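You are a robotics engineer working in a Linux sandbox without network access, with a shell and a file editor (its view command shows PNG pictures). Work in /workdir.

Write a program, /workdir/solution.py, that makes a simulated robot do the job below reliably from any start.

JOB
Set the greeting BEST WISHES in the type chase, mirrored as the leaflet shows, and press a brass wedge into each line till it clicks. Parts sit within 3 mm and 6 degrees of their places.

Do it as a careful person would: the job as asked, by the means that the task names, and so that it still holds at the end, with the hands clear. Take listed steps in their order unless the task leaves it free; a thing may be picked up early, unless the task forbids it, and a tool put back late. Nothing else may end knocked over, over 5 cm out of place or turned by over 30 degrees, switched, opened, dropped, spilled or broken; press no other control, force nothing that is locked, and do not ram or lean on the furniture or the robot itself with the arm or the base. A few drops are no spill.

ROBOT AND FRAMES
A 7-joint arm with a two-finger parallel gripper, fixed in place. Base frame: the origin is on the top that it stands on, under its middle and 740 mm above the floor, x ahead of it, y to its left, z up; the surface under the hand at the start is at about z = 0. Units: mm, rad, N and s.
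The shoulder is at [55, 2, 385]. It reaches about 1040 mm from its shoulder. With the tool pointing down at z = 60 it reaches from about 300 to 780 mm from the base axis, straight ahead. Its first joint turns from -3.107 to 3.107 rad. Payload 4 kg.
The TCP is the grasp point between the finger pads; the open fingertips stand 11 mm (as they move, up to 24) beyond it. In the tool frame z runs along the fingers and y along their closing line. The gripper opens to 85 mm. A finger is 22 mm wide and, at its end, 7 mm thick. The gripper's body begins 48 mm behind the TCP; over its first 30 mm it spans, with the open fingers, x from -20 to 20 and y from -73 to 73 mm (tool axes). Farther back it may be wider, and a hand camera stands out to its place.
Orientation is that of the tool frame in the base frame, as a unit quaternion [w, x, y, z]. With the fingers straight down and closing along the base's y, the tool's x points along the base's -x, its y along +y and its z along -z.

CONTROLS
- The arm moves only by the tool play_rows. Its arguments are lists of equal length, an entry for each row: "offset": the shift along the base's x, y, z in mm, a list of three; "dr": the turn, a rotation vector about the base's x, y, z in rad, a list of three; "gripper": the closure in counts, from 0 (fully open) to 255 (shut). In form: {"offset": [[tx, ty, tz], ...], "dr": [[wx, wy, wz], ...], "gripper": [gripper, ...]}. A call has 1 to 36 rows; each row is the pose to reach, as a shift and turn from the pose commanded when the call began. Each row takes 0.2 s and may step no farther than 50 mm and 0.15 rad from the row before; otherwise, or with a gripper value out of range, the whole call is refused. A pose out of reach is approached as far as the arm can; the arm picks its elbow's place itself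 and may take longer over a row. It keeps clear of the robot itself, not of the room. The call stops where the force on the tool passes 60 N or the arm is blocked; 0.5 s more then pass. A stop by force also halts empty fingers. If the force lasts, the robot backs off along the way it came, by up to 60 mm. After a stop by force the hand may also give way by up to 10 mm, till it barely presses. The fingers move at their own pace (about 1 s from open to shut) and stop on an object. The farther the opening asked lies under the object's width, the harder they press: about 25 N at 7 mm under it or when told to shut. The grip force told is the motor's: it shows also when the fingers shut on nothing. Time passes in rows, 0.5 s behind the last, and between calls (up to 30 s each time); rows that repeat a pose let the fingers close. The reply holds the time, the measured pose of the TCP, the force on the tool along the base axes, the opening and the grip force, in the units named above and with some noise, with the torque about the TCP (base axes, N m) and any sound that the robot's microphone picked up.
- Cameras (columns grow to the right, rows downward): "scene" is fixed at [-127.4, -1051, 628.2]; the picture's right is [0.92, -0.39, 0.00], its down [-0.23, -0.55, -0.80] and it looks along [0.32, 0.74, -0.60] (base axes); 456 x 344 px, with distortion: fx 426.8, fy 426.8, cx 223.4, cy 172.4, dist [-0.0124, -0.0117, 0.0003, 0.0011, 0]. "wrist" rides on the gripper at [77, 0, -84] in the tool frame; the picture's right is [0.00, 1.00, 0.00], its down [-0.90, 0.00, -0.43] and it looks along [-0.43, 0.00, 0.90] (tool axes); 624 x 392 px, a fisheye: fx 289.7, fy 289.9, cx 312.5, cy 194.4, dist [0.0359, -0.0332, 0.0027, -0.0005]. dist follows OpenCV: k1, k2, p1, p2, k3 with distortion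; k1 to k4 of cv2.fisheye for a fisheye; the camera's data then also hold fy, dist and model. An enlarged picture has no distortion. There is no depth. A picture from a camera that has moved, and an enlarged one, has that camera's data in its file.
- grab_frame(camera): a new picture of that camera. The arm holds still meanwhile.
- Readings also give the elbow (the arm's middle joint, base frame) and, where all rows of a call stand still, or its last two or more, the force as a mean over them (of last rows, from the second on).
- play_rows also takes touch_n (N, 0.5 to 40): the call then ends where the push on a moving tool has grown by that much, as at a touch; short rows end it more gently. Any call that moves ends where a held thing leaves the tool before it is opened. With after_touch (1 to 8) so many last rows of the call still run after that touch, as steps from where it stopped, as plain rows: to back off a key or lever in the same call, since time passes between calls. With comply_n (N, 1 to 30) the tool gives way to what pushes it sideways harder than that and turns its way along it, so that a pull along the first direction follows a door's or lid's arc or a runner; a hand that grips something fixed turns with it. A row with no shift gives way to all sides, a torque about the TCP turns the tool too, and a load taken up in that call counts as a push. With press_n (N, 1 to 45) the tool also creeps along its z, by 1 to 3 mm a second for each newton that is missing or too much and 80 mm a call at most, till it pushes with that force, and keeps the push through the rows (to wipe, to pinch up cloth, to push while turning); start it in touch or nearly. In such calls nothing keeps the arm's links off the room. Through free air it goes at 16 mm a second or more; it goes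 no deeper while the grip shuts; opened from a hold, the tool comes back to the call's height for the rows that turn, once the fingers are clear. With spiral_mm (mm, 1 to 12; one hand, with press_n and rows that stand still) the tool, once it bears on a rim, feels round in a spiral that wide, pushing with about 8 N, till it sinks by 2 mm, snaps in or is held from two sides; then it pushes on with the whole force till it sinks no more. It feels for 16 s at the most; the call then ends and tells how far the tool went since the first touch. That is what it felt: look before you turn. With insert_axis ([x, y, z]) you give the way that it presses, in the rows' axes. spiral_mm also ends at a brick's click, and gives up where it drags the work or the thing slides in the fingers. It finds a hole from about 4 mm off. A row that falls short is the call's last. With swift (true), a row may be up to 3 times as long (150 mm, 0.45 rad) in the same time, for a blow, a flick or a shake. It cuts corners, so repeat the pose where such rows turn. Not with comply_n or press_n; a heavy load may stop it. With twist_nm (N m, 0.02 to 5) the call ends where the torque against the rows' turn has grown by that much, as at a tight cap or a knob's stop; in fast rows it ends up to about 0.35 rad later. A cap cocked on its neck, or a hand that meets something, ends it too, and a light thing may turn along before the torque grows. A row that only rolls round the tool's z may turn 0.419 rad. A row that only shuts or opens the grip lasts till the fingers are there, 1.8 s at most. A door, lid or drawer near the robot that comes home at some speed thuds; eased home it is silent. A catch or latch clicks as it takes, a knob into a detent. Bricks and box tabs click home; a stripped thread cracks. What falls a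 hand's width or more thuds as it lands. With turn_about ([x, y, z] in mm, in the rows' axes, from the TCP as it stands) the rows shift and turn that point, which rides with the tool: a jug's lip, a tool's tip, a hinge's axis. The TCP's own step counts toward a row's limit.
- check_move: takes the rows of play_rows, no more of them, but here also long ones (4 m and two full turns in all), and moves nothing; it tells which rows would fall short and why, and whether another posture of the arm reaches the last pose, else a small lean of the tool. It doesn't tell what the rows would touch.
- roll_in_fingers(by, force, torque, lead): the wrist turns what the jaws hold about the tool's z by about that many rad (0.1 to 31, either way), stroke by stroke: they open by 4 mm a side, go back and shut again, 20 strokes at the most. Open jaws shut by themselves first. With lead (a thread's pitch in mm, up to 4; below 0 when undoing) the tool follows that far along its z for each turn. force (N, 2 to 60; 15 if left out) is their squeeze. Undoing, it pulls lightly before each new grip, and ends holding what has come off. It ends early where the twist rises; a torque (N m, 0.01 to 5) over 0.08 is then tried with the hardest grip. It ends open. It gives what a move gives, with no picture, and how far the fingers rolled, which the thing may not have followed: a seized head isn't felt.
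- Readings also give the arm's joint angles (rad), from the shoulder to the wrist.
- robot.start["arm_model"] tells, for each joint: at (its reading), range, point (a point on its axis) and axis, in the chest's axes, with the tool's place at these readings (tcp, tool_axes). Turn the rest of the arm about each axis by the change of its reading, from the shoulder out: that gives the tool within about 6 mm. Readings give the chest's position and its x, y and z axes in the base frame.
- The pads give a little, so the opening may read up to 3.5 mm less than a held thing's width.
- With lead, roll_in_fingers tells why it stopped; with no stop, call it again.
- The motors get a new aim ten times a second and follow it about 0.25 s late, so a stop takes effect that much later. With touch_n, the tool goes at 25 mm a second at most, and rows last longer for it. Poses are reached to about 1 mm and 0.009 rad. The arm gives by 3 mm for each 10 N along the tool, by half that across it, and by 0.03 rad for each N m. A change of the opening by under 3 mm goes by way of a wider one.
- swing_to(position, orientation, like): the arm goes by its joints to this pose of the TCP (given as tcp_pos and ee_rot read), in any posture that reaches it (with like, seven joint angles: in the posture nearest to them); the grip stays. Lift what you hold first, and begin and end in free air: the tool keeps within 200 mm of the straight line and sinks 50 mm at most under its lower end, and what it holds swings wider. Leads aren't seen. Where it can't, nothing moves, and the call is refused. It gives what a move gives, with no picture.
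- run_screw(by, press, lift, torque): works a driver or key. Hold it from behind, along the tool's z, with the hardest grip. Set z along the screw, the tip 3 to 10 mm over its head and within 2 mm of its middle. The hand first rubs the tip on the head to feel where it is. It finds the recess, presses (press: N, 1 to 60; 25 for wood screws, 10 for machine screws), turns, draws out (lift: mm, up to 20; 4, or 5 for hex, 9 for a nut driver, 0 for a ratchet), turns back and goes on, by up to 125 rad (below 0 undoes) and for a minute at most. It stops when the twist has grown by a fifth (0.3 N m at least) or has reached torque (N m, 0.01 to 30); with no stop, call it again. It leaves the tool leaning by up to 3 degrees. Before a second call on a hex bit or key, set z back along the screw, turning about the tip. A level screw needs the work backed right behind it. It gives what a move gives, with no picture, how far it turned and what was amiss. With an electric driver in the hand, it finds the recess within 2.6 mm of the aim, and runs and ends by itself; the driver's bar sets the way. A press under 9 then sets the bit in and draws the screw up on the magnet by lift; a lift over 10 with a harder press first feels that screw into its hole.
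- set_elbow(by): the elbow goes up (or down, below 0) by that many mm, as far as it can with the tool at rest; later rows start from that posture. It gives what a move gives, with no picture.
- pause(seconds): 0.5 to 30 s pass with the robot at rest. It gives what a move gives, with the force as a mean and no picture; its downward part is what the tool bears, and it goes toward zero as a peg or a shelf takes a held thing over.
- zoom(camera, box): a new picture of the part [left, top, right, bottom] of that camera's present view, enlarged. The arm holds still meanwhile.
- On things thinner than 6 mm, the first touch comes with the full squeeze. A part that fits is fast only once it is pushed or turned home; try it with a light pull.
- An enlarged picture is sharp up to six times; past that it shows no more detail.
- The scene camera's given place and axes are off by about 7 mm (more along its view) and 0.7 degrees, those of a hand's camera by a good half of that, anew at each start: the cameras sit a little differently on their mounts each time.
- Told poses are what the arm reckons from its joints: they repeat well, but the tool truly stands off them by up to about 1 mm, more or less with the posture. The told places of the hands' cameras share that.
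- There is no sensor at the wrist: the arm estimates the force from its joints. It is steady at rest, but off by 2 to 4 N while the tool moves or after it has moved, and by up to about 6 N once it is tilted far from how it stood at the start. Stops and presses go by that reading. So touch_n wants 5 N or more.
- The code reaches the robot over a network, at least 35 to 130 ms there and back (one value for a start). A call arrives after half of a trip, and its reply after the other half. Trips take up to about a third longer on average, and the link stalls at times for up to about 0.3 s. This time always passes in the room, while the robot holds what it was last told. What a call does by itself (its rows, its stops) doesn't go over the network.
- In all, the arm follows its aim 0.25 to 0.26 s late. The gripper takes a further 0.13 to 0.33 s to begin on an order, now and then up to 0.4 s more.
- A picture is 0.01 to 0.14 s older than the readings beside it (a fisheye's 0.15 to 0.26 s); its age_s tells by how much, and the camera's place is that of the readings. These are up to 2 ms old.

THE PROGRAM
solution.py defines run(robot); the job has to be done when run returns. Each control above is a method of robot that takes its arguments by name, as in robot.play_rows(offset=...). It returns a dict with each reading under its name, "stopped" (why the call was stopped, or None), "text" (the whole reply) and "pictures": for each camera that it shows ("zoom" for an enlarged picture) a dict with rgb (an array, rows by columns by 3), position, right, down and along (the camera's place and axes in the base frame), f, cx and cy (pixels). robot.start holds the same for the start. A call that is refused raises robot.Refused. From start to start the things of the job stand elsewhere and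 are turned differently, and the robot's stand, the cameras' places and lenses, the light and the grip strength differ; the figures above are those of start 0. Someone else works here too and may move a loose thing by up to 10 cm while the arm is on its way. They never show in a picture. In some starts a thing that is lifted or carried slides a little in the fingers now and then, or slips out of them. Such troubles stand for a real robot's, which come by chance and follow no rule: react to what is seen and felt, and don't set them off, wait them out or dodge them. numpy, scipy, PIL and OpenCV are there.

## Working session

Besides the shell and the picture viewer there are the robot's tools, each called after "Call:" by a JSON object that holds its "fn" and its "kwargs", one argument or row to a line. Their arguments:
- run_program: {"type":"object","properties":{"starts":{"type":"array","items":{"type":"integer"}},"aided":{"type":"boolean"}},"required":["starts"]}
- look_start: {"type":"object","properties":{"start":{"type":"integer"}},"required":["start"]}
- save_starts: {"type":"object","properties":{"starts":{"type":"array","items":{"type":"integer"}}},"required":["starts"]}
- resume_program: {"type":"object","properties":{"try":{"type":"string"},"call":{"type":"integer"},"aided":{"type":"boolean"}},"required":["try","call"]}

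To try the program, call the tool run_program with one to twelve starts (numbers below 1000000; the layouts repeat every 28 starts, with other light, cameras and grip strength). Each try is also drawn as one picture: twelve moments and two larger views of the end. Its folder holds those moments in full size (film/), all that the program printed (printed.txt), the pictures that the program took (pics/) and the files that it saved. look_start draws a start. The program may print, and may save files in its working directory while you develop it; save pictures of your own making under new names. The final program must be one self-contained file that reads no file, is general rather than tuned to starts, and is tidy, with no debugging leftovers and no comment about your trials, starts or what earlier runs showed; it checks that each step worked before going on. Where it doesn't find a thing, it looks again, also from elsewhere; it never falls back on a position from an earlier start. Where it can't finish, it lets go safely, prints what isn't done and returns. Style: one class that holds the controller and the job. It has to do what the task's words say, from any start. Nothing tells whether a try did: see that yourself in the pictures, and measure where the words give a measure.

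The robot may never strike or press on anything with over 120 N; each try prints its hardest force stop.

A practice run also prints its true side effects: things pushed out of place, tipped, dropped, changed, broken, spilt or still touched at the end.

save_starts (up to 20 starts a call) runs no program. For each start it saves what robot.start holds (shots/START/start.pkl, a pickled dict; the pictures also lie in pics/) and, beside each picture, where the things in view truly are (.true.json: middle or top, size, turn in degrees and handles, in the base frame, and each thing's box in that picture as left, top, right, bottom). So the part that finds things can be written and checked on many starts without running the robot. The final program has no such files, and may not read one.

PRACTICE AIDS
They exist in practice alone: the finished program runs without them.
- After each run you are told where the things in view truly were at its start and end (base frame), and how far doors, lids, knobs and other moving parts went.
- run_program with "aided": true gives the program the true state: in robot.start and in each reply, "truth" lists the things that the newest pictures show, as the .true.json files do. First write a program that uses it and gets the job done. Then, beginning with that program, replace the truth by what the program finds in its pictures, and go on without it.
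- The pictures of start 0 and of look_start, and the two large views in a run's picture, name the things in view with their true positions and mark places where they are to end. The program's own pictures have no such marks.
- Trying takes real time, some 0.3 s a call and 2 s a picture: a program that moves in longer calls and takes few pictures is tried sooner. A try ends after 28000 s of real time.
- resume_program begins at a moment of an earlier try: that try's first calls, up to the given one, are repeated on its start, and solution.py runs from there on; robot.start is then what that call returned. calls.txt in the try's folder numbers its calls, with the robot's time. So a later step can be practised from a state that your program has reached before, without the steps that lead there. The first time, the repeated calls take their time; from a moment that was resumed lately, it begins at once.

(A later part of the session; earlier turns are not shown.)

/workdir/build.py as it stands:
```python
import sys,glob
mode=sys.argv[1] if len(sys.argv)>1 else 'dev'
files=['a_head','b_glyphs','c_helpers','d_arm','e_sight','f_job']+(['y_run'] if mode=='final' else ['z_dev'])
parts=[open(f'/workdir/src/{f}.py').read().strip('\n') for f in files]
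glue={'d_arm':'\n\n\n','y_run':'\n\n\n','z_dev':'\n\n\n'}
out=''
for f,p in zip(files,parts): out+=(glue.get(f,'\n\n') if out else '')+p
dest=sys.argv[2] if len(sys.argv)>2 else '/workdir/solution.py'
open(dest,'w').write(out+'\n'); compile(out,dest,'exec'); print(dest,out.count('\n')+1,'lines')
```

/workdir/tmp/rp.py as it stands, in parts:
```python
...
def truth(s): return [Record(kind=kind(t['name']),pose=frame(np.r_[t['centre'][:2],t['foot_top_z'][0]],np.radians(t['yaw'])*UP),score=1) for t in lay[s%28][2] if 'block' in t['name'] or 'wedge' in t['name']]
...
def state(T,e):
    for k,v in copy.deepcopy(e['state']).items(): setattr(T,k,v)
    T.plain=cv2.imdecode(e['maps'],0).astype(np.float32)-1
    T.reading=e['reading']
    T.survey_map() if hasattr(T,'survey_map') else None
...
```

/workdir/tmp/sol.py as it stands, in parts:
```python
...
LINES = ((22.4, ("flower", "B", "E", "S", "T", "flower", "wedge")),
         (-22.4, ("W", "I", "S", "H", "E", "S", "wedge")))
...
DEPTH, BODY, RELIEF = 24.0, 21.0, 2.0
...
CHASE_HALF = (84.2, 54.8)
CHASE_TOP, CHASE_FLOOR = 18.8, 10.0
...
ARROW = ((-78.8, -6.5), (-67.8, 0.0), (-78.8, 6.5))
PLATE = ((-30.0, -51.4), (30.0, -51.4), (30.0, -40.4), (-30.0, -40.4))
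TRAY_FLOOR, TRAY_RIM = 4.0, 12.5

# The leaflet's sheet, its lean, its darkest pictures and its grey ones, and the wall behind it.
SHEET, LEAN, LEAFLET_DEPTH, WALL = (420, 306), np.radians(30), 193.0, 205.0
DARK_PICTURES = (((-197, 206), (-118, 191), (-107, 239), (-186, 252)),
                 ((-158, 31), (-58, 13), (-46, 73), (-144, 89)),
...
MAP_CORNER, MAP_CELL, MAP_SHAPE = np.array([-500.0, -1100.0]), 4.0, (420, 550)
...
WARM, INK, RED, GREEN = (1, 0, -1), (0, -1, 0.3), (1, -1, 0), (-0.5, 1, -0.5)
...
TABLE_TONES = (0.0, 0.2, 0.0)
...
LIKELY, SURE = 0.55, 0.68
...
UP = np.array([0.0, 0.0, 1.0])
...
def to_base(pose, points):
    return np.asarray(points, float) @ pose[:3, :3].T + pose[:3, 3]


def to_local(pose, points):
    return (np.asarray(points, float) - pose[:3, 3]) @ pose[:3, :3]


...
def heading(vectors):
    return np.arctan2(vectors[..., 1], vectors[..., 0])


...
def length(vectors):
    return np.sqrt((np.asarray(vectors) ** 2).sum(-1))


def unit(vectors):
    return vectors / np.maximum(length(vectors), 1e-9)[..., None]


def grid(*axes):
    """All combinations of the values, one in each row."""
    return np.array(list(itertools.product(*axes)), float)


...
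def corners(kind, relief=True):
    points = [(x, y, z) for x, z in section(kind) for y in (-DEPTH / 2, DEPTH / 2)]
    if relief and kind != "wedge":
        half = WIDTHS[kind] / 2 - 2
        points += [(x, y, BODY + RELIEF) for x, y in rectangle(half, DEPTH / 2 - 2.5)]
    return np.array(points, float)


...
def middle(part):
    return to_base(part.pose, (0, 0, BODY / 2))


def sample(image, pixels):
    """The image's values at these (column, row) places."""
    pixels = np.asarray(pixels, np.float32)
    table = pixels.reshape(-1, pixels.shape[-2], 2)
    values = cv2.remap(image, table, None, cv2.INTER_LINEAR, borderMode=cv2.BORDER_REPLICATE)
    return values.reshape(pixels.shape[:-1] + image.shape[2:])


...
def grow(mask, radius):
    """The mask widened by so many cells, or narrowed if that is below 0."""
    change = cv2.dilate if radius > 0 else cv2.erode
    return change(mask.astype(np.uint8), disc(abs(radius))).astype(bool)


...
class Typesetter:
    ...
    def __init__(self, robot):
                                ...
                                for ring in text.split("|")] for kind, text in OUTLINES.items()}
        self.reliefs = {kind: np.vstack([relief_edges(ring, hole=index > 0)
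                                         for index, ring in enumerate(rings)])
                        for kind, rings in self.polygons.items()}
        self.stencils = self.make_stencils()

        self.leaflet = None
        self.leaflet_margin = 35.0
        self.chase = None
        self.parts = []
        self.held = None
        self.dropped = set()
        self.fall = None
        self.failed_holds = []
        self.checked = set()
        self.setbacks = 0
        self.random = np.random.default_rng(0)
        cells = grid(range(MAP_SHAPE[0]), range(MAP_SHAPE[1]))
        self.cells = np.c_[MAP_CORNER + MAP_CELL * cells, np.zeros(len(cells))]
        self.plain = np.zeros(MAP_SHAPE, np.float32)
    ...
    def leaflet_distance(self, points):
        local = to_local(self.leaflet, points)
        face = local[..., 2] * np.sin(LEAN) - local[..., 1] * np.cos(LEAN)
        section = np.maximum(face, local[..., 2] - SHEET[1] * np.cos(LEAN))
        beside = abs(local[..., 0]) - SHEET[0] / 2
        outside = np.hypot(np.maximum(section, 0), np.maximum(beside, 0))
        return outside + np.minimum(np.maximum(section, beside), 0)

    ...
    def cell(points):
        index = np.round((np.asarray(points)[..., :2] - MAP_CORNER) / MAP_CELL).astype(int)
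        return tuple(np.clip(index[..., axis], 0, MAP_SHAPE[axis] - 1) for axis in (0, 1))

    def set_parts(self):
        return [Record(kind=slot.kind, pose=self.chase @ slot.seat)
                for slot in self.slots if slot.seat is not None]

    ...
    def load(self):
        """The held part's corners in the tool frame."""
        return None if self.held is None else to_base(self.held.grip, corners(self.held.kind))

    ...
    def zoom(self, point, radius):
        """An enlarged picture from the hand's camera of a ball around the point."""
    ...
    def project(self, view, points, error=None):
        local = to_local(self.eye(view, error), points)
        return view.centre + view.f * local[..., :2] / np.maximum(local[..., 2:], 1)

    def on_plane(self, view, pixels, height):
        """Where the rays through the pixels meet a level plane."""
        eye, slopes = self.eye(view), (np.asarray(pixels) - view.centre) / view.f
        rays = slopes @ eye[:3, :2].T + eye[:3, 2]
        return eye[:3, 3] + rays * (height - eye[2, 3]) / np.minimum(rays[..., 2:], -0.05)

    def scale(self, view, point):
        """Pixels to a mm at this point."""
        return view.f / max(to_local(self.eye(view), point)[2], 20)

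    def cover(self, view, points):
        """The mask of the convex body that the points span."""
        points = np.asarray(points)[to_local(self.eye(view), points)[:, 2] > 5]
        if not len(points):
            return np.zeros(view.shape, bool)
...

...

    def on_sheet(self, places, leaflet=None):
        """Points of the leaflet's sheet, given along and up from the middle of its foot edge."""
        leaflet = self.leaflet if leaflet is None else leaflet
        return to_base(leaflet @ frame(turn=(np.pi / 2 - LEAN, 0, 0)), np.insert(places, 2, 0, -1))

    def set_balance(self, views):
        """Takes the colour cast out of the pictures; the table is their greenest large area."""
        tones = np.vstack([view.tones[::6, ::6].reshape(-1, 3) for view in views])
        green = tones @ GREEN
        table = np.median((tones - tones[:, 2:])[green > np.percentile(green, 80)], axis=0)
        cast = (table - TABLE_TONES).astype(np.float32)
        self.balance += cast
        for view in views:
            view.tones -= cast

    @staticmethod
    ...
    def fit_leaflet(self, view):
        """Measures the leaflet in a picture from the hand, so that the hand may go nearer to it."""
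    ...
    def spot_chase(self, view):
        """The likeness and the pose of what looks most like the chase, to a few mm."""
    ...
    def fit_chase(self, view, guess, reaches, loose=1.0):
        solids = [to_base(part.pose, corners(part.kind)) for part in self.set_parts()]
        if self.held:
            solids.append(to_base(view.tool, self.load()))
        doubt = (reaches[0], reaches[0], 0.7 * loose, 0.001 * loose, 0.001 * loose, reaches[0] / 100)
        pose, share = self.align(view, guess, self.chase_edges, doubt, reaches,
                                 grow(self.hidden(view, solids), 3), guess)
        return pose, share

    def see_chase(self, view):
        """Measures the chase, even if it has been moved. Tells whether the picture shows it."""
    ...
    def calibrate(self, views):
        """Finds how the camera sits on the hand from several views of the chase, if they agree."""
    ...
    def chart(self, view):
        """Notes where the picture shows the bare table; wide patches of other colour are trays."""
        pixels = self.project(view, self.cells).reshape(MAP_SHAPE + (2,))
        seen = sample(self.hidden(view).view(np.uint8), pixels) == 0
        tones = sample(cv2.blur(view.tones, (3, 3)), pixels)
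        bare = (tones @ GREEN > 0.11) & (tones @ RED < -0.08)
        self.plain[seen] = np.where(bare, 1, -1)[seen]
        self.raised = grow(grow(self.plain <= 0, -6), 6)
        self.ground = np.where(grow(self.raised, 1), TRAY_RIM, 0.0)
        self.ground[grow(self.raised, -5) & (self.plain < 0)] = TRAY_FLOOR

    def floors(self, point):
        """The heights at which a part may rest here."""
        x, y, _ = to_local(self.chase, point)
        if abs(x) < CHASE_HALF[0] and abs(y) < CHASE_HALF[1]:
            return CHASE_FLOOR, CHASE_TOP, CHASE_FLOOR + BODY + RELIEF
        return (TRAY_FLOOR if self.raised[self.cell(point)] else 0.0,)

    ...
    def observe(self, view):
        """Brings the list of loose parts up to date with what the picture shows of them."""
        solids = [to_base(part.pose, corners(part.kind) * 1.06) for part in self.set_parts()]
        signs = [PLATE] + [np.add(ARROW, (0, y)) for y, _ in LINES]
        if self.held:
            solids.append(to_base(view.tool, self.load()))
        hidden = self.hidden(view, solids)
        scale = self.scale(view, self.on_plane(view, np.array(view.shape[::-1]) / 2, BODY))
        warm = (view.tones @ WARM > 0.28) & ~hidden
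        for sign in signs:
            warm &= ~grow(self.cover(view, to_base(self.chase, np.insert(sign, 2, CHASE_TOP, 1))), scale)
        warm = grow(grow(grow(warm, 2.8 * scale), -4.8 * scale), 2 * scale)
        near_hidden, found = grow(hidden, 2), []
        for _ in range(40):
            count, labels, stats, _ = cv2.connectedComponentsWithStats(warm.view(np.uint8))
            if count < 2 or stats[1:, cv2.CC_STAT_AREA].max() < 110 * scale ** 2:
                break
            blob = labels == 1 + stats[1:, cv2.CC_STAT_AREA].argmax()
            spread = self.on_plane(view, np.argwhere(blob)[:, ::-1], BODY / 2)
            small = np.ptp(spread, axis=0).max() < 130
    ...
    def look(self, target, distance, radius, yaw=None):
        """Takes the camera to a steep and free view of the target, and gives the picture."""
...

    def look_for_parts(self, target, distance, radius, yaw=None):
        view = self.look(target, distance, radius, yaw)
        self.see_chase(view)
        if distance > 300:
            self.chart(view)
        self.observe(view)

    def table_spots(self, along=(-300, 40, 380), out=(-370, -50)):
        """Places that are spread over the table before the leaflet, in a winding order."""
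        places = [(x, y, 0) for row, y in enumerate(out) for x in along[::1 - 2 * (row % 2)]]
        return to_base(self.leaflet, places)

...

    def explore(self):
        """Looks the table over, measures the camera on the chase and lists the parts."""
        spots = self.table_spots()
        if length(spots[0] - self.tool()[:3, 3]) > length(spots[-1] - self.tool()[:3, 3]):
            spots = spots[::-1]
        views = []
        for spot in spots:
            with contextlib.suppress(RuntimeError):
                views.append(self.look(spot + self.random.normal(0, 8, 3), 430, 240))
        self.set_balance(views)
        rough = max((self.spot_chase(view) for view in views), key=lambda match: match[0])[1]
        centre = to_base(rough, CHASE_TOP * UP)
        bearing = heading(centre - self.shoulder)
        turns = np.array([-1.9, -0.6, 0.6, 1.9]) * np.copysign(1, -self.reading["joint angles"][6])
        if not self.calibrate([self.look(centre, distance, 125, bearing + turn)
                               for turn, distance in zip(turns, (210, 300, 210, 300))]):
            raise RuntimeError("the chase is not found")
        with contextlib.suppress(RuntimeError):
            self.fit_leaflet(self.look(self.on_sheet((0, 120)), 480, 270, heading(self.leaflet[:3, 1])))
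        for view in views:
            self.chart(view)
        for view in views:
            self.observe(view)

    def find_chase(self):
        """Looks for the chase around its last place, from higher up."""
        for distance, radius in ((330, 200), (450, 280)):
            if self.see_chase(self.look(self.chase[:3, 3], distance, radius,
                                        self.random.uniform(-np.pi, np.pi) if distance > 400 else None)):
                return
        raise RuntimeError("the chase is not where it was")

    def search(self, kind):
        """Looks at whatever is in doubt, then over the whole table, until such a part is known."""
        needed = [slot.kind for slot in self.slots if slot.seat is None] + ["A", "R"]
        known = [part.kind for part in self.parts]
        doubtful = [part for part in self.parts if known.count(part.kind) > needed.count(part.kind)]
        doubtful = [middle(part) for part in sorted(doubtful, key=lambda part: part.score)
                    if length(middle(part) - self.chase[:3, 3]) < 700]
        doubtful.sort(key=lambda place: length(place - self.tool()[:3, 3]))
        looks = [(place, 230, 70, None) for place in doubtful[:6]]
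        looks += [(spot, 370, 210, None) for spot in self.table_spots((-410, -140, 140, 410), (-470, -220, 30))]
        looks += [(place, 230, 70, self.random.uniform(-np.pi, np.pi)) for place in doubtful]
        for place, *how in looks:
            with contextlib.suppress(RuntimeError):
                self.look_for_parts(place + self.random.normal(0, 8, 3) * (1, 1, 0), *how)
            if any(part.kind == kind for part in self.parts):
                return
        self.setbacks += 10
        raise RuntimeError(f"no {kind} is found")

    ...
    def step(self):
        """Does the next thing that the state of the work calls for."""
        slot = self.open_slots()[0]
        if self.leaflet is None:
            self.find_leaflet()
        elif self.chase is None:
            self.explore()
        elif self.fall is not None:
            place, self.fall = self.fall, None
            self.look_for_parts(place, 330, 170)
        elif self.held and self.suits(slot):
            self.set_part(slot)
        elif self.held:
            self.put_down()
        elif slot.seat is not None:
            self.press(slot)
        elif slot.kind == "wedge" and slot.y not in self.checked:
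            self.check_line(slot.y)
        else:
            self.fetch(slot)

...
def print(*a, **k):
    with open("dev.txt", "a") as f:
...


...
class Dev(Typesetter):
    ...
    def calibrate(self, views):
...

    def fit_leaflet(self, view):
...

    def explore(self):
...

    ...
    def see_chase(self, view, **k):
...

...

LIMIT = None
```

View /workdir/tmp/a.png

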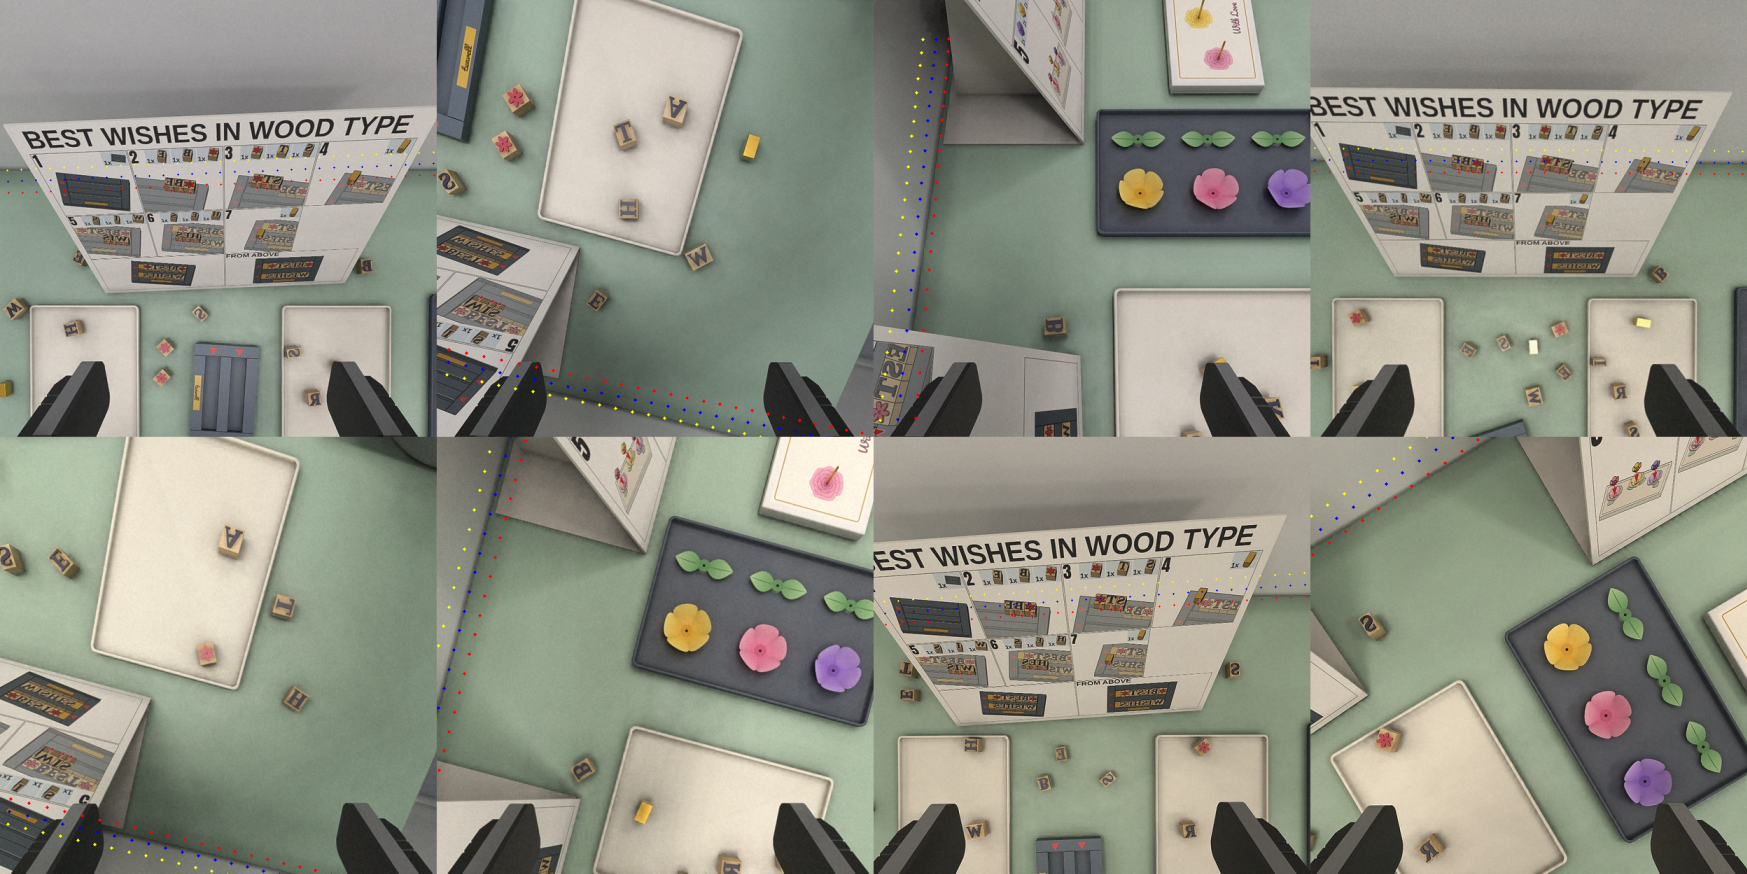

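```bash
cd /workdir && python3 - <<'EOF'
import re
def sub(path, old, new, count=1):
    s=open(path).read(); assert old in s, (path, old); open(path,'w').write(s.replace(old,new,count))
sub('src/a_head.py','''# The leaflet's sheet, its lean, its darkest pictures and its grey ones, and the wall behind it.
SHEET, LEAN, LEAFLET_DEPTH, WALL = (420, 306), np.radians(30), 193.0, 205.0
''','''# The leaflet's sheet, its lean, its darkest pictures and its grey ones. The wall is behind it,
# and the leaflets of other workplaces may stand beside it.
SHEET, LEAN = (420, 306), np.radians(30)
WALL, NEXT_LEAFLET = 185.0, 470.0
''')
sub('src/d_arm.py','''        beside = abs(local[..., 0]) - SHEET[0] / 2
''','''        beside = np.minimum(abs(local[..., 0]) - SHEET[0] / 2, NEXT_LEAFLET - abs(local[..., 0]))
''')
sub('src/d_arm.py','''        self.chase = None
        self.parts = []
''','''        self.chase = None
        self.surveyed = False
        self.parts = []
''')
sub('src/e_sight.py','''    def set_balance(self, views):
        """Takes the colour cast out of the pictures; the table is their greenest large area."""
        tones = np.vstack([view.tones[::6, ::6].reshape(-1, 3) for view in views])
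        green = tones @ GREEN
        table = np.median((tones - tones[:, 2:])[green > np.percentile(green, 80)], axis=0)
        cast = (table - TABLE_TONES).astype(np.float32)
        self.balance += cast
        for view in views:
            view.tones -= cast
''','''    def set_balance(self, view):
        """Takes the colour cast out of the pictures; the table is their greenest large area."""
        tones = view.tones[::4, ::4].reshape(-1, 3)
        green = tones @ GREEN
        table = np.median((tones - tones[:, 2:])[green > np.percentile(green, 75)], axis=0)
        cast = (table - TABLE_TONES).astype(np.float32)
        self.balance += cast
        view.tones -= cast
''')
sub('src/e_sight.py','''    def scale(self, view, point):
        """Pixels to a mm at this point."""
''','''    def scale(self, view, point=None):
        """Pixels to a mm at this point, or at the parts in the middle of the picture."""
        if point is None:
            point = self.on_plane(view, np.array(view.shape[::-1]) / 2, BODY)
''')
sub('src/e_sight.py','''        signs = [PLATE] + [np.add(ARROW, (0, y)) for y, _ in LINES]
        if self.held:
            solids.append(to_base(view.tool, self.load()))
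        hidden = self.hidden(view, solids)
        scale = self.scale(view, self.on_plane(view, np.array(view.shape[::-1]) / 2, BODY))
        warm = (view.tones @ WARM > 0.28) & ~hidden
        for sign in signs:
            warm &= ~grow(self.cover(view, to_base(self.chase, np.insert(sign, 2, CHASE_TOP, 1))), scale)
        warm = grow''','''        if self.held:
            solids.append(to_base(view.tool, self.load()))
        hidden, scale = self.hidden(view, solids), self.scale(view)
        warm = (view.tones @ WARM > 0.28) & ~hidden & ~self.bare_chase(view)
        warm = grow''')
sub('src/e_sight.py','''    def floors(self, point):''','''    def bare_chase(self, view):
        """The mask of the chase, but for wood or brass that does not belong to it."""
        body = grid(*[(-half - 2, half + 2) for half in CHASE_HALF], (0, CHASE_TOP))
        mask = self.cover(view, to_base(self.chase, body)) & (view.tones @ WARM < 0.2)
        for sign in [PLATE] + [np.add(ARROW, (0, y)) for y, _ in LINES]:
            points = to_base(self.chase, np.insert(sign, 2, CHASE_TOP, 1))
            mask |= grow(self.cover(view, points), 1 + self.scale(view))
        return mask

    def spots(self, view, hidden):
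        """Places where something as wide as a part stands out from its surroundings."""
        scale = self.scale(view)
        levels = np.clip(45 * view.tones, 0, 255).astype(np.uint8)
        odd = view.tones - cv2.medianBlur(levels, 2 * int(32 * scale) + 1) / 45
        odd = (length(3 * odd - 2.4 * odd.mean(2, keepdims=True)) > 0.27) & ~self.bare_chase(view)
        odd = grow(grow(odd & ~hidden, 1.5 * scale), -1.5 * scale)
        depths, places = cv2.distanceTransform(odd.view(np.uint8), cv2.DIST_L2, 5), []
        while depths.max() > 5.5 * scale:
            pixel = cv2.minMaxLoc(depths)[3]
            places.append(self.on_plane(view, pixel, 0.7 * BODY))
            cv2.circle(depths, pixel, int(20 * scale), 0, -1)
        return places

    def floors(self, point):''')
sub('src/e_sight.py','''        solids = [to_base(part.pose, corners(part.kind) * 1.06) for part in self.set_parts()]
        if self.held:
            solids.append(to_base(view.tool, self.load()))
        hidden, scale = self.hidden(view, solids), self.scale(view)
''','''        hidden, scale = self.hidden(view, self.solids(view)), self.scale(view)
''')
sub('src/e_sight.py','''        solids = [to_base(part.pose, corners(part.kind)) for part in self.set_parts()]
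        if self.held:
            solids.append(to_base(view.tool, self.load()))
        doubt''','''        doubt''')
sub('src/e_sight.py','''grow(self.hidden(view, solids), 3), guess)''','''grow(self.hidden(view, self.solids(view)), 3), guess)''')
sub('src/e_sight.py','''    def on_sheet(self''','''    def solids(self, view):
        """The corners of each set part and of the held one."""
        solids = [to_base(part.pose, 1.06 * corners(part.kind)) for part in self.set_parts()]
        return solids + ([to_base(view.tool, self.load())] if self.held else [])

    def on_sheet(self''')
s=open('src/f_job.py').read()
a=s.index('    def look_for_parts'); b=s.index('    def table_spots')
s=s[:a]+'''    def scan(self, target, distance=430, radius=240, yaw=None):
        """Looks at a stretch of the table, and enlarges what is new there or gone from it."""
        view = self.look(target, distance, radius, yaw)
        self.see_chase(view)
        self.chart(view)
        hidden = self.hidden(view, self.solids(view))
        spots = self.spots(view, hidden)
        known = [middle(part) for part in self.parts if part.kind and part.score > SURE]
        places = [spot for spot in spots if not any(length(spot - place) < 14 for place in known)]
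        places += [place for place in map(middle, self.parts)
                   if not sample(hidden.view(np.uint8), self.project(view, [place]))[0]
                   and not any(length(spot - place) < 14 for spot in spots)]
        while places:
            toward = np.mean([way for way in places - places[0] if length(way) < 80], axis=0)
            centre = places[0] + unit(toward) * min(length(toward), 38)
            self.observe(self.zoom(centre, 72))
            places = [place for place in places if length(place - centre) > 45]

'''+s[b:]
a=s.index('    def explore'); b=s.index('    def find_chase')
s=s[:a]+'''    def measure_chase(self):
        """Finds the chase before the leaflet, and measures it and the camera from four sides."""
        spread = 8 + 25 * min(self.setbacks, 8)
        spot = to_base(self.leaflet, (30, -240, 0)) + self.random.normal(0, spread, 3) * (1, 1, 0)
        view = self.look(spot, 430, 260)
        self.set_balance(view)
        centre = to_base(self.spot_chase(view)[1], CHASE_TOP * UP)
        bearing = heading(centre - self.shoulder)
        turns = np.array([-1.9, -0.6, 0.6, 1.9]) * np.copysign(1, -self.reading["joint angles"][6])
        if not self.calibrate([self.look(centre, distance, 125, bearing + turn)
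                               for turn, distance in zip(turns, (210, 300, 210, 300))]):
            raise RuntimeError("the chase is not found")

    def survey(self):
        """Measures the leaflet and lists the parts on the table."""
        for shift in (0, -90, 90):
            if self.leaflet_margin > 10:
                with contextlib.suppress(RuntimeError):
                    facing = heading(self.leaflet[:3, 1])
                    self.fit_leaflet(self.look(self.on_sheet((shift, 120)), 480, 270, facing))
        for spot in self.table_spots():
            with contextlib.suppress(RuntimeError):
                self.scan(spot)
        self.surveyed = True

'''+s[b:]
s=s.replace('''            self.explore()
''','''            self.measure_chase()
        elif not self.surveyed:
            self.survey()
''')
s=s.replace('self.look_for_parts(','self.scan(')
s=s.replace("def table_spots(self, along=(-300, 40, 380), out=(-370, -50)):","def table_spots(self, along=(-310, 30, 370), out=(-40, -370)):")
open('src/f_job.py','w').write(s)
sub('src/z_dev.py','''    def explore(self):
        super().explore()''','''    def survey(self):
        super().survey()''')
EOF
python3 build.py dev tmp/sol.py && cd tmp && cat > t6.py <<'EOF'
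from rp import *
for s in (3,7,9,11):
    T,L=load(f'009_start{s}'); state(T,L[-1]); out=[]
    for k,e in enumerate(L[1:7]):
        v=view(T,e); h=T.hidden(v); sp=T.spots(v,h)
        vis=[p for p in truth(s) if not sample(grow(h,10).view(np.uint8),T.project(v,[middle(p)]))[0]]
        miss=[(p.kind,round(min([length(q-middle(p)) for q in sp]+[99]))) for p in vis if not any(length(q-middle(p))<12 for q in sp)]
        extra=[R_(to_local(T.leaflet,q)[:2],0) for q in sp if not any(length(q-middle(p))<20 for p in truth(s))]
        print(s,k,len(vis),'miss',miss,'extra',len([x for x in extra if x[0]>480]),[x for x in extra if x[0]<=480])
EOF
python3 t6.py
```

```text
tmp/sol.py 1763 lines
3 0 8 miss [] extra 0 [[-297.0, -174.0], [-180.0, -13.0], [-343.0, -264.0], [-345.0, -31.0], [-603.0, 121.0], [-200.0, -15.0], [-160.0, -36.0], [-328.0, -19.0], [-212.0, 223.0], [-621.0, 29.0]]
3 1 8 miss [] extra 0 [[143.0, -192.0], [-152.0, -30.0], [99.0, -47.0], [95.0, -283.0], [-159.0, -220.0], [350.0, -33.0], [153.0, -204.0], [-176.0, -13.0], [280.0, -48.0]]
3 2 1 miss [] extra 34 [[408.0, -173.0], [412.0, -80.0], [404.0, -253.0], [414.0, -194.0], [425.0, -98.0], [385.0, -261.0], [432.0, -178.0], [436.0, -80.0], [423.0, -268.0], [386.0, -176.0], [410.0, -153.0], [276.0, -47.0], [406.0, -60.0], [393.0, -90.0], [358.0, -31.0], [477.0, -25.0], [425.0, -289.0], [397.0, -295.0], [388.0, -156.0], [259.0, 188.0]]
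3 3 0 miss [] extra 22 [[415.0, -90.0], [394.0, -89.0], [420.0, -156.0], [397.0, -194.0], [271.0, -292.0], [384.0, -276.0], [388.0, -173.0], [432.0, -184.0], [353.0, -317.0], [417.0, -198.0], [407.0, -292.0], [423.0, -253.0], [434.0, -93.0], [400.0, -249.0], [178.0, -578.0], [400.0, -156.0], [430.0, -278.0], [410.0, -177.0], [405.0, -271.0], [405.0, -108.0]]
3 4 6 miss [] extra 0 [[144.0, -196.0], [93.0, -286.0], [-165.0, -273.0], [-157.0, -107.0], [-161.0, -226.0], [268.0, -293.0], [96.0, -131.0], [-134.0, -567.0]]
3 5 3 miss [] extra 0 [[-294.0, -176.0], [-337.0, -268.0], [-171.0, -276.0], [-605.0, -169.0], [-370.0, -554.0]]
7 0 5 miss [] extra 0 [[-264.0, -197.0], [-307.0, -50.0], [-135.0, -50.0], [-306.0, -291.0], [-255.0, -211.0], [-39.0, -108.0]]
7 1 9 miss [] extra 0 [[177.0, -194.0], [130.0, -45.0], [-128.0, -44.0], [-125.0, -252.0], [305.0, -44.0], [188.0, -206.0], [-289.0, -41.0], [126.0, -138.0]]
7 2 2 miss [] extra 29 [[443.0, -68.0], [182.0, -191.0], [463.0, -64.0], [456.0, -83.0], [424.0, -72.0], [305.0, -277.0], [433.0, -239.0], [421.0, -255.0], [434.0, -50.0], [423.0, -153.0], [437.0, -87.0], [439.0, -141.0], [425.0, -173.0], [387.0, -22.0], [306.0, -42.0], [455.0, -236.0], [468.0, -262.0], [468.0, -171.0], [446.0, -187.0], [461.0, -146.0], [446.0, -281.0], [443.0, -161.0], [453.0, -47.0], [392.0, -303.0], [434.0, -307.0]]
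7 3 1 miss [] extra 20 [[185.0, -196.0], [454.0, -141.0], [433.0, -181.0], [425.0, -264.0], [312.0, -287.0], [452.0, -186.0], [425.0, -161.0], [441.0, -279.0], [468.0, -244.0], [471.0, -167.0], [443.0, -234.0], [392.0, -307.0], [434.0, -143.0], [465.0, -274.0], [447.0, -165.0], [447.0, -259.0], [173.0, -180.0]]
7 4 5 miss [] extra 0 [[183.0, -196.0], [134.0, -290.0], [-123.0, -267.0], [-121.0, -289.0], [171.0, -207.0], [130.0, -168.0], [191.0, -182.0]]
7 5 1 miss [] extra 0 [[-258.0, -201.0], [-299.0, -293.0], [-348.0, -577.0], [-128.0, -291.0], [-569.0, -302.0]]
9 0 2 miss [] extra 0 [[-271.0, -170.0], [-325.0, -258.0], [-151.0, -270.0], [25.0, -562.0], [-261.0, -181.0], [-310.0, -267.0], [-159.0, -553.0]]
9 1 5 miss [] extra 0 [[-141.0, -273.0], [114.0, -289.0], [284.0, -303.0], [-134.0, -256.0]]
9 2 3 miss [] extra 12 [[442.0, -165.0], [416.0, -201.0], [440.0, -211.0], [297.0, -303.0], [407.0, -283.0], [422.0, -261.0], [416.0, -178.0], [436.0, -191.0], [425.0, -166.0], [453.0, -272.0], [461.0, -195.0], [420.0, -303.0], [430.0, -283.0], [374.0, -326.0], [449.0, -299.0], [456.0, -175.0], [315.0, -81.0], [439.0, -260.0], [130.0, -297.0]]
9 3 3 miss [] extra 25 [[443.0, -92.0], [463.0, -90.0], [422.0, -93.0], [407.0, -275.0], [449.0, -73.0], [455.0, -109.0], [415.0, -179.0], [422.0, -259.0], [433.0, -110.0], [297.0, -293.0], [313.0, -61.0], [448.0, -167.0], [388.0, -331.0], [420.0, -201.0], [442.0, -261.0], [453.0, -292.0], [462.0, -191.0], [428.0, -164.0], [436.0, -186.0], [450.0, -207.0], [430.0, -278.0], [420.0, -300.0], [391.0, -45.0], [138.0, -46.0], [372.0, -318.0], [447.0, -41.0]]
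9 4 7 miss [] extra 0 [[-126.0, -31.0], [116.0, -276.0], [32.0, -345.0], [306.0, -55.0], [132.0, -42.0], [-214.0, -7.0], [188.0, -43.0], [-187.0, -12.0], [30.0, -371.0], [123.0, -58.0]]
9 5 8 miss [] extra 0 [[-270.0, -168.0], [-154.0, -13.0], [-148.0, -264.0], [-305.0, -16.0], [-132.0, -31.0], [-316.0, -255.0], [-184.0, -11.0]]
11 0 6 miss [] extra 0 [[-243.0, -200.0], [-296.0, -55.0], [-279.0, -296.0], [-123.0, -46.0], [-26.0, -210.0], [-233.0, -213.0]]
11 1 7 miss [] extra 0 [[227.0, -222.0], [161.0, -80.0], [238.0, -232.0], [-116.0, -46.0], [-111.0, -113.0], [-104.0, -286.0], [179.0, -72.0], [230.0, -65.0]]
11 2 3 miss [] extra 30 [[454.0, -38.0], [231.0, -223.0], [471.0, -50.0], [473.0, -30.0], [442.0, -223.0], [455.0, -207.0], [439.0, -126.0], [434.0, -40.0], [474.0, -271.0], [443.0, -21.0], [367.0, -295.0], [452.0, -58.0], [453.0, -111.0], [171.0, -79.0], [336.0, -59.0], [396.0, 5.0], [479.0, -208.0], [474.0, -113.0], [445.0, -147.0], [318.0, 224.0], [461.0, -132.0], [478.0, -155.0], [465.0, -252.0], [420.0, -278.0], [467.0, -225.0]]
11 3 2 miss [] extra 13 [[229.0, -229.0], [442.0, -148.0], [444.0, -238.0], [460.0, -156.0], [204.0, -321.0], [450.0, -213.0], [363.0, -302.0], [479.0, -145.0], [468.0, -250.0], [412.0, -280.0], [182.0, -199.0], [465.0, -230.0], [468.0, -204.0], [178.0, -566.0], [190.0, -307.0]]
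11 4 6 miss [] extra 0 [[228.0, -227.0], [192.0, -323.0], [-103.0, -292.0], [-71.0, -127.0], [-104.0, -216.0], [183.0, -306.0], [-111.0, -73.0], [166.0, -181.0], [221.0, -326.0], [239.0, -214.0], [238.0, -324.0], [-163.0, -586.0]]
11 5 2 miss [] extra 0 [[-240.0, -206.0], [-624.0, -489.0], [-278.0, -301.0], [-536.0, -481.0], [-108.0, -292.0], [-539.0, -625.0], [-450.0, -179.0], [-589.0, -481.0], [-508.0, -619.0]]
```

```bash
cd /workdir && cat > tmp/ed.py <<'EOF'
def sub(path, old, new, count=1):
    path='/workdir/src/'+path
    s=open(path).read(); assert old in s, (path, old); open(path,'w').write(s.replace(old,new,count))
def between(path, a, b, new):
    path='/workdir/src/'+path
    s=open(path).read(); i=s.index(a); j=s.index(b,i+1) if b else len(s); open(path,'w').write(s[:i]+new+s[j:])
EOF
cd tmp && python3 - <<'EOF'
from ed import *
sub('a_head.py','''TRAY_FLOOR, TRAY_RIM = 4.0, 12.5
''','''TRAY_FLOOR, TRAY_RIM = 4.0, 12.5
TRAY_RANGE, CLUTTER = 365.0, 30.0  # farther beside the leaflet, trays hold other people's things
''')
sub('e_sight.py','''        self.raised = grow(grow(self.plain <= 0, -6), 6)
        self.ground = np.where(grow(self.raised, 1), TRAY_RIM, 0.0)
        self.ground[grow(self.raised, -5) & (self.plain < 0)] = TRAY_FLOOR
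''','''        self.survey_map()

    def survey_map(self):
        self.raised = grow(grow(self.plain <= 0, -6), 6)
        inner = grow(self.raised, -5) & (self.plain < 0)
        foreign = abs(to_local(self.leaflet, self.cells)[:, 0]).reshape(MAP_SHAPE) > TRAY_RANGE
        self.ground = np.select([inner & foreign, inner, grow(self.raised, 1)],
                                [CLUTTER, TRAY_FLOOR, TRAY_RIM])
''')
sub('e_sight.py','''            cv2.circle(depths, pixel, int(20 * scale), 0, -1)
        return places
''','''            cv2.circle(depths, pixel, int(20 * scale), 0, -1)
        foreign = grow(self.ground == CLUTTER, 4)
        return [place for place in places if not foreign[self.cell(place)]]
''')
EOF
cd .. && python3 build.py dev && sed -i 's/^LIMIT = None/LIMIT = "explore"/' solution.py && cp solution.py tmp/sol.py
```

```text
/workdir/solution.py 1770 lines
```

Call:
{"fn": "run_program", "kwargs": {
  "starts": [19,21,27,16,25,35]
}}

```text
start 19: the program ran to its end; ended at 59 s after 86 calls; force stops 0; side effects: none; picture: runs/010_start19/film.png
truly, at the start (base frame, mm): type chase middle [449.0, 229.0, 10.0], turned 126.0 degrees; flower block middle [435.0, 454.0, 12.0], turned -83.0 degrees; letter b block middle [488.0, 434.0, 12.0], turned -167.0 degrees; letter e block middle [353.0, 452.0, 12.0], turned -87.0 degrees; letter s block middle [688.0, 189.0, 16.0], turned 26.0 degrees; letter t block middle [279.0, 361.0, 16.0], turned -112.0 degrees; flower block middle [692.0, 260.0, 16.0], turned -64.0 degrees; letter w block middle [173.0, 370.0, 16.0], turned -122.0 degrees; letter i block middle [369.0, 401.0, 12.0], turned -147.0 degrees; letter s block middle [399.0, 359.0, 12.0], turned -60.0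 degrees; letter h block middle [238.0, 285.0, 16.0], turned 74.0 degrees; letter e block middle [669.0, 593.0, 12.0], turned 20.0 degrees; letter s block middle [516.0, 387.0, 12.0], turned -81.0 degrees; brass wedge middle [69.0, 373.0, 11.0], turned 82.0 degrees; brass wedge middle [473.0, 367.0, 11.0], turned 144.0 degrees; letter a block middle [198.0, 298.0, 16.0], turned -2.0 degrees
truly, at the end (base frame, mm): type chase middle [449.0, 229.0, 10.0], turned 126.0 degrees; flower block middle [435.0, 454.0, 12.0], turned -83.0 degrees; letter b block middle [488.0, 434.0, 12.0], turned -167.0 degrees; letter e block middle [353.0, 452.0, 12.0], turned -87.0 degrees; letter s block middle [688.0, 189.0, 16.0], turned 26.0 degrees; letter t block middle [279.0, 361.0, 16.0], turned -112.0 degrees; flower block middle [692.0, 260.0, 16.0], turned -64.0 degrees; letter w block middle [173.0, 370.0, 16.0], turned -122.0 degrees; letter i block middle [369.0, 401.0, 12.0], turned -147.0 degrees; letter s block middle [399.0, 359.0, 12.0], turned -60.0 degrees; letter h block middle [238.0, 285.0, 16.0], turned 74.0 degrees; letter e block middle [669.0, 593.0, 12.0], turned 20.0 degrees; letter s block middle [516.0, 387.0, 12.0], turned -81.0 degrees; brass wedge middle [69.0, 373.0, 11.0], turned 82.0 degrees; brass wedge middle [473.0, 367.0, 11.0], turned 144.0 degrees; cream type tray middle [240.0, 328.0, 6.0], turned 0.0 degrees
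END setbacks 100 open 14

start 21: the program ran to its end; ended at 53 s after 86 calls; force stops 0; side effects: none; picture: runs/010_start21/film.png
truly, at the start (base frame, mm): type chase middle [308.0, -460.0, 10.0], turned -90.0 degrees; flower block middle [222.0, -381.0, 12.0], turned 124.0 degrees; letter b block middle [86.0, -531.0, 12.0], turned -58.0 degrees; letter e block middle [506.0, -212.0, 12.0], turned -68.0 degrees; letter s block middle [396.0, -400.0, 12.0], turned 64.0 degrees; letter t block middle [177.0, -436.0, 12.0], turned 72.0 degrees; flower block middle [478.0, -754.0, 12.0], turned -116.0 degrees; letter w block middle [424.0, -544.0, 12.0], turned 148.0 degrees; letter i block middle [418.0, -459.0, 12.0], turned -85.0 degrees; letter s block middle [164.0, -523.0, 12.0], turned 112.0 degrees; letter h block middle [393.0, -314.0, 16.0], turned -161.0 degrees; letter e block middle [333.0, -567.0, 12.0], turned 82.0 degrees; letter s block middle [325.0, -321.0, 16.0], turned -39.0 degrees; brass wedge middle [506.0, -142.0, 11.0], turned -18.0 degrees; brass wedge middle [372.0, -779.0, 15.0], turned -154.0 degrees; letter a block middle [296.0, -207.0, 16.0], turned -93.0 degrees
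truly, at the end (base frame, mm): type chase middle [308.0, -460.0, 10.0], turned -90.0 degrees; flower block middle [222.0, -381.0, 12.0], turned 124.0 degrees; letter b block middle [86.0, -531.0, 12.0], turned -58.0 degrees; letter e block middle [506.0, -212.0, 12.0], turned -68.0 degrees; letter s block middle [396.0, -400.0, 12.0], turned 64.0 degrees; letter t block middle [177.0, -436.0, 12.0], turned 72.0 degrees; flower block middle [478.0, -754.0, 12.0], turned -116.0 degrees; letter w block middle [424.0, -544.0, 12.0], turned 148.0 degrees; letter i block middle [418.0, -459.0, 12.0], turned -85.0 degrees; letter s block middle [164.0, -523.0, 12.0], turned 112.0 degrees; letter h block middle [393.0, -314.0, 16.0], turned -161.0 degrees; letter e block middle [333.0, -567.0, 12.0], turned 82.0 degrees; letter s block middle [325.0, -321.0, 16.0], turned -39.0 degrees; brass wedge middle [506.0, -142.0, 11.0], turned -18.0 degrees; brass wedge middle [372.0, -779.0, 15.0], turned -154.0 degrees; cream type tray middle [326.0, -249.0, 6.0], turned -91.0 degrees
END setbacks 100 open 14

start 27: the program ran to its end; ended at 54 s after 89 calls; force stops 0; side effects: none; picture: runs/010_start27/film.png
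truly, at the start (base frame, mm): type chase middle [223.0, -483.0, 10.0], turned 171.0 degrees; flower block middle [360.0, -407.0, 12.0], turned -143.0 degrees; letter b block middle [39.0, -575.0, 12.0], turned 117.0 degrees; letter e block middle [243.0, -285.0, 16.0], turned 90.0 degrees; letter s block middle [185.0, -721.0, 16.0], turned -26.0 degrees; letter t block middle [503.0, -169.0, 12.0], turned 84.0 degrees; flower block middle [494.0, -768.0, 12.0], turned 143.0 degrees; letter w block middle [360.0, -460.0, 12.0], turned -86.0 degrees; letter i block middle [380.0, -641.0, 16.0], turned -105.0 degrees; letter s block middle [34.0, -503.0, 12.0], turned 11.0 degrees; letter h block middle [340.0, -84.0, 12.0], turned -2.0 degrees; letter e block middle [505.0, -699.0, 12.0], turned 121.0 degrees; letter s block middle [169.0, -382.0, 12.0], turned -178.0 degrees; brass wedge middle [365.0, -355.0, 11.0], turned -66.0 degrees; brass wedge middle [298.0, -685.0, 15.0], turned 179.0 degrees; greeting leaflet middle [533.0, -445.0, 133.0], turned -90.0 degrees
truly, at the end (base frame, mm): type chase middle [223.0, -483.0, 10.0], turned 171.0 degrees; flower block middle [360.0, -407.0, 12.0], turned -143.0 degrees; letter b block middle [39.0, -575.0, 12.0], turned 117.0 degrees; letter e block middle [243.0, -285.0, 16.0], turned 90.0 degrees; letter s block middle [185.0, -721.0, 16.0], turned -26.0 degrees; letter t block middle [503.0, -169.0, 12.0], turned 84.0 degrees; flower block middle [494.0, -768.0, 12.0], turned 143.0 degrees; letter w block middle [360.0, -460.0, 12.0], turned -86.0 degrees; letter i block middle [380.0, -641.0, 16.0], turned -105.0 degrees; letter s block middle [34.0, -503.0, 12.0], turned 11.0 degrees; letter h block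 middle [340.0, -84.0, 12.0], turned -2.0 degrees; letter e block middle [505.0, -699.0, 12.0], turned 121.0 degrees; letter s block middle [169.0, -382.0, 12.0], turned -178.0 degrees; brass wedge middle [365.0, -355.0, 11.0], turned -66.0 degrees; brass wedge middle [298.0, -685.0, 15.0], turned 179.0 degrees; letter r block middle [248.0, -645.0, 16.0], turned -82.0 degrees
END setbacks 100 open 14

start 16: the program ran to its end; ended at 60 s after 76 calls; force stops 0; side effects: none; picture: runs/010_start16/film.png
truly, at the start (base frame, mm): type chase middle [614.0, 243.0, 10.0], turned -134.0 degrees; flower block middle [563.0, 425.0, 12.0], turned 119.0 degrees; letter b block middle [563.0, 332.0, 12.0], turned -74.0 degrees; letter e block middle [750.0, 334.0, 16.0], turned 145.0 degrees; letter s block middle [588.0, 98.0, 12.0], turned 97.0 degrees; letter t block middle [794.0, 547.0, 12.0], turned -36.0 degrees; flower block middle [508.0, 157.0, 12.0], turned -166.0 degrees; letter w block middle [737.0, 191.0, 12.0], turned 115.0 degrees; letter i block middle [408.0, 35.0, 16.0], turned 26.0 degrees; letter s block middle [474.0, 128.0, 12.0], turned 55.0 degrees; letter h block middle [803.0, 259.0, 16.0], turned 71.0 degrees; letter e block middle [340.0, 89.0, 16.0], turned -158.0 degrees; letter s block middle [437.0, 261.0, 12.0], turned -159.0 degrees; brass wedge middle [477.0, 215.0, 11.0], turned 166.0 degrees; brass wedge middle [246.0, 271.0, 11.0], turned 68.0 degrees; large yellow petal layer middle [366.0, -160.0, 12.0], turned -115.0 degrees
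truly, at the end (base frame, mm): type chase middle [614.0, 243.0, 10.0], turned -134.0 degrees; flower block middle [563.0, 425.0, 12.0], turned 119.0 degrees; letter b block middle [563.0, 332.0, 12.0], turned -74.0 degrees; letter e block middle [750.0, 334.0, 16.0], turned 145.0 degrees; letter s block middle [588.0, 98.0, 12.0], turned 97.0 degrees; letter t block middle [794.0, 547.0, 12.0], turned -36.0 degrees; flower block middle [508.0, 157.0, 12.0], turned -166.0 degrees; letter w block middle [737.0, 191.0, 12.0], turned 115.0 degrees; letter i block middle [408.0, 35.0, 16.0], turned 26.0 degrees; letter s block middle [474.0, 128.0, 12.0], turned 55.0 degrees; letter h block middle [803.0, 259.0, 16.0], turned 71.0 degrees; letter e block middle [340.0, 89.0, 16.0], turned -158.0 degrees; letter s block middle [437.0, 261.0, 12.0], turned -159.0 degrees; brass wedge middle [477.0, 215.0, 11.0], turned 166.0 degrees; brass wedge middle [246.0, 271.0, 11.0], turned 68.0 degrees; letter r block middle [420.0, 92.0, 16.0], turned -126.0 degrees
END setbacks 100 open 14

start 25: the program ran to its end; ended at 56 s after 93 calls; force stops 0; side effects: none; picture: runs/010_start25/film.png
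truly, at the start (base frame, mm): type chase middle [307.0, -451.0, 10.0], turned -82.0 degrees; flower block middle [346.0, -208.0, 16.0], turned 31.0 degrees; letter b block middle [342.0, -669.0, 16.0], turned 120.0 degrees; letter e block middle [155.0, -421.0, 12.0], turned -17.0 degrees; letter s block middle [451.0, -433.0, 12.0], turned 109.0 degrees; letter t block middle [347.0, -81.0, 12.0], turned 167.0 degrees; flower block middle [108.0, -722.0, 12.0], turned -82.0 degrees; letter w block middle [541.0, -203.0, 12.0], turned -58.0 degrees; letter i block middle [410.0, -413.0, 12.0], turned -165.0 degrees; letter s block middle [262.0, -687.0, 16.0], turned 102.0 degrees; letter h block middle [580.0, -140.0, 12.0], turned -58.0 degrees; letter e block middle [142.0, -780.0, 12.0], turned -125.0 degrees; letter s block middle [133.0, -312.0, 12.0], turned -87.0 degrees; brass wedge middle [390.0, -256.0, 15.0], turned -44.0 degrees; brass wedge middle [536.0, -706.0, 11.0], turned 68.0 degrees
truly, at the end (base frame, mm): type chase middle [307.0, -451.0, 10.0], turned -82.0 degrees; letter b block middle [342.0, -669.0, 16.0], turned 120.0 degrees; letter e block middle [155.0, -421.0, 12.0], turned -17.0 degrees; letter s block middle [451.0, -433.0, 12.0], turned 109.0 degrees; flower block middle [108.0, -722.0, 12.0], turned -82.0 degrees; letter w block middle [541.0, -203.0, 12.0], turned -58.0 degrees; letter i block middle [410.0, -413.0, 12.0], turned -165.0 degrees; letter s block middle [262.0, -687.0, 16.0], turned 102.0 degrees; letter h block middle [580.0, -140.0, 12.0], turned -58.0 degrees; letter e block middle [142.0, -780.0, 12.0], turned -125.0 degrees; letter s block middle [133.0, -312.0, 12.0], turned -87.0 degrees; brass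 wedge middle [390.0, -256.0, 15.0], turned -44.0 degrees; brass wedge middle [536.0, -706.0, 11.0], turned 68.0 degrees; cream type tray middle [318.0, -243.0, 6.0], turned -90.0 degrees; letter a block middle [288.0, -201.0, 16.0], turned -92.0 degrees; letter r block middle [298.0, -638.0, 16.0], turned -82.0 degrees
END setbacks 100 open 14

start 35: the program ran to its end; ended at 54 s after 78 calls; force stops 0; side effects: none; picture: runs/010_start35/film.png
truly, at the start (base frame, mm): type chase middle [100.0, -446.0, 10.0], turned 18.0 degrees; flower block middle [374.0, -194.0, 16.0], turned -63.0 degrees; letter b block middle [450.0, -707.0, 12.0], turned 137.0 degrees; letter e block middle [319.0, -379.0, 12.0], turned -32.0 degrees; letter s block middle [118.0, -663.0, 12.0], turned 89.0 degrees; letter t block middle [298.0, -119.0, 12.0], turned 1.0 degrees; flower block middle [355.0, -535.0, 12.0], turned 24.0 degrees; letter w block middle [240.0, -492.0, 12.0], turned -167.0 degrees; letter i block middle [299.0, -603.0, 16.0], turned 1.0 degrees; letter s block middle [180.0, -661.0, 16.0], turned -70.0 degrees; letter h block middle [398.0, -71.0, 12.0], turned 72.0 degrees; letter e block middle [281.0, -543.0, 12.0], turned -48.0 degrees; letter s block middle [331.0, -439.0, 12.0], turned -63.0 degrees; brass wedge middle [325.0, -490.0, 11.0], turned -86.0 degrees; brass wedge middle [366.0, -677.0, 15.0], turned 170.0 degrees; letter r block middle [248.0, -638.0, 16.0], turned -82.0 degrees
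truly, at the end (base frame, mm): type chase middle [100.0, -446.0, 10.0], turned 18.0 degrees; flower block middle [374.0, -194.0, 16.0], turned -63.0 degrees; letter b block middle [450.0, -707.0, 12.0], turned 137.0 degrees; letter e block middle [319.0, -379.0, 12.0], turned -32.0 degrees; letter s block middle [118.0, -663.0, 12.0], turned 89.0 degrees; letter t block middle [298.0, -119.0, 12.0], turned 1.0 degrees; flower block middle [355.0, -535.0, 12.0], turned 24.0 degrees; letter w block middle [240.0, -492.0, 12.0], turned -167.0 degrees; letter i block middle [299.0, -603.0, 16.0], turned 1.0 degrees; letter s block middle [180.0, -661.0, 16.0], turned -70.0 degrees; letter h block middle [398.0, -71.0, 12.0], turned 72.0 degrees; letter e block middle [281.0, -543.0, 12.0], turned -48.0 degrees; letter s block middle [331.0, -439.0, 12.0], turned -63.0 degrees; brass wedge middle [325.0, -490.0, 11.0], turned -86.0 degrees; brass wedge middle [366.0, -677.0, 15.0], turned 170.0 degrees; letter a block middle [248.0, -198.0, 16.0], turned -92.0 degrees
END setbacks 100 open 14
```

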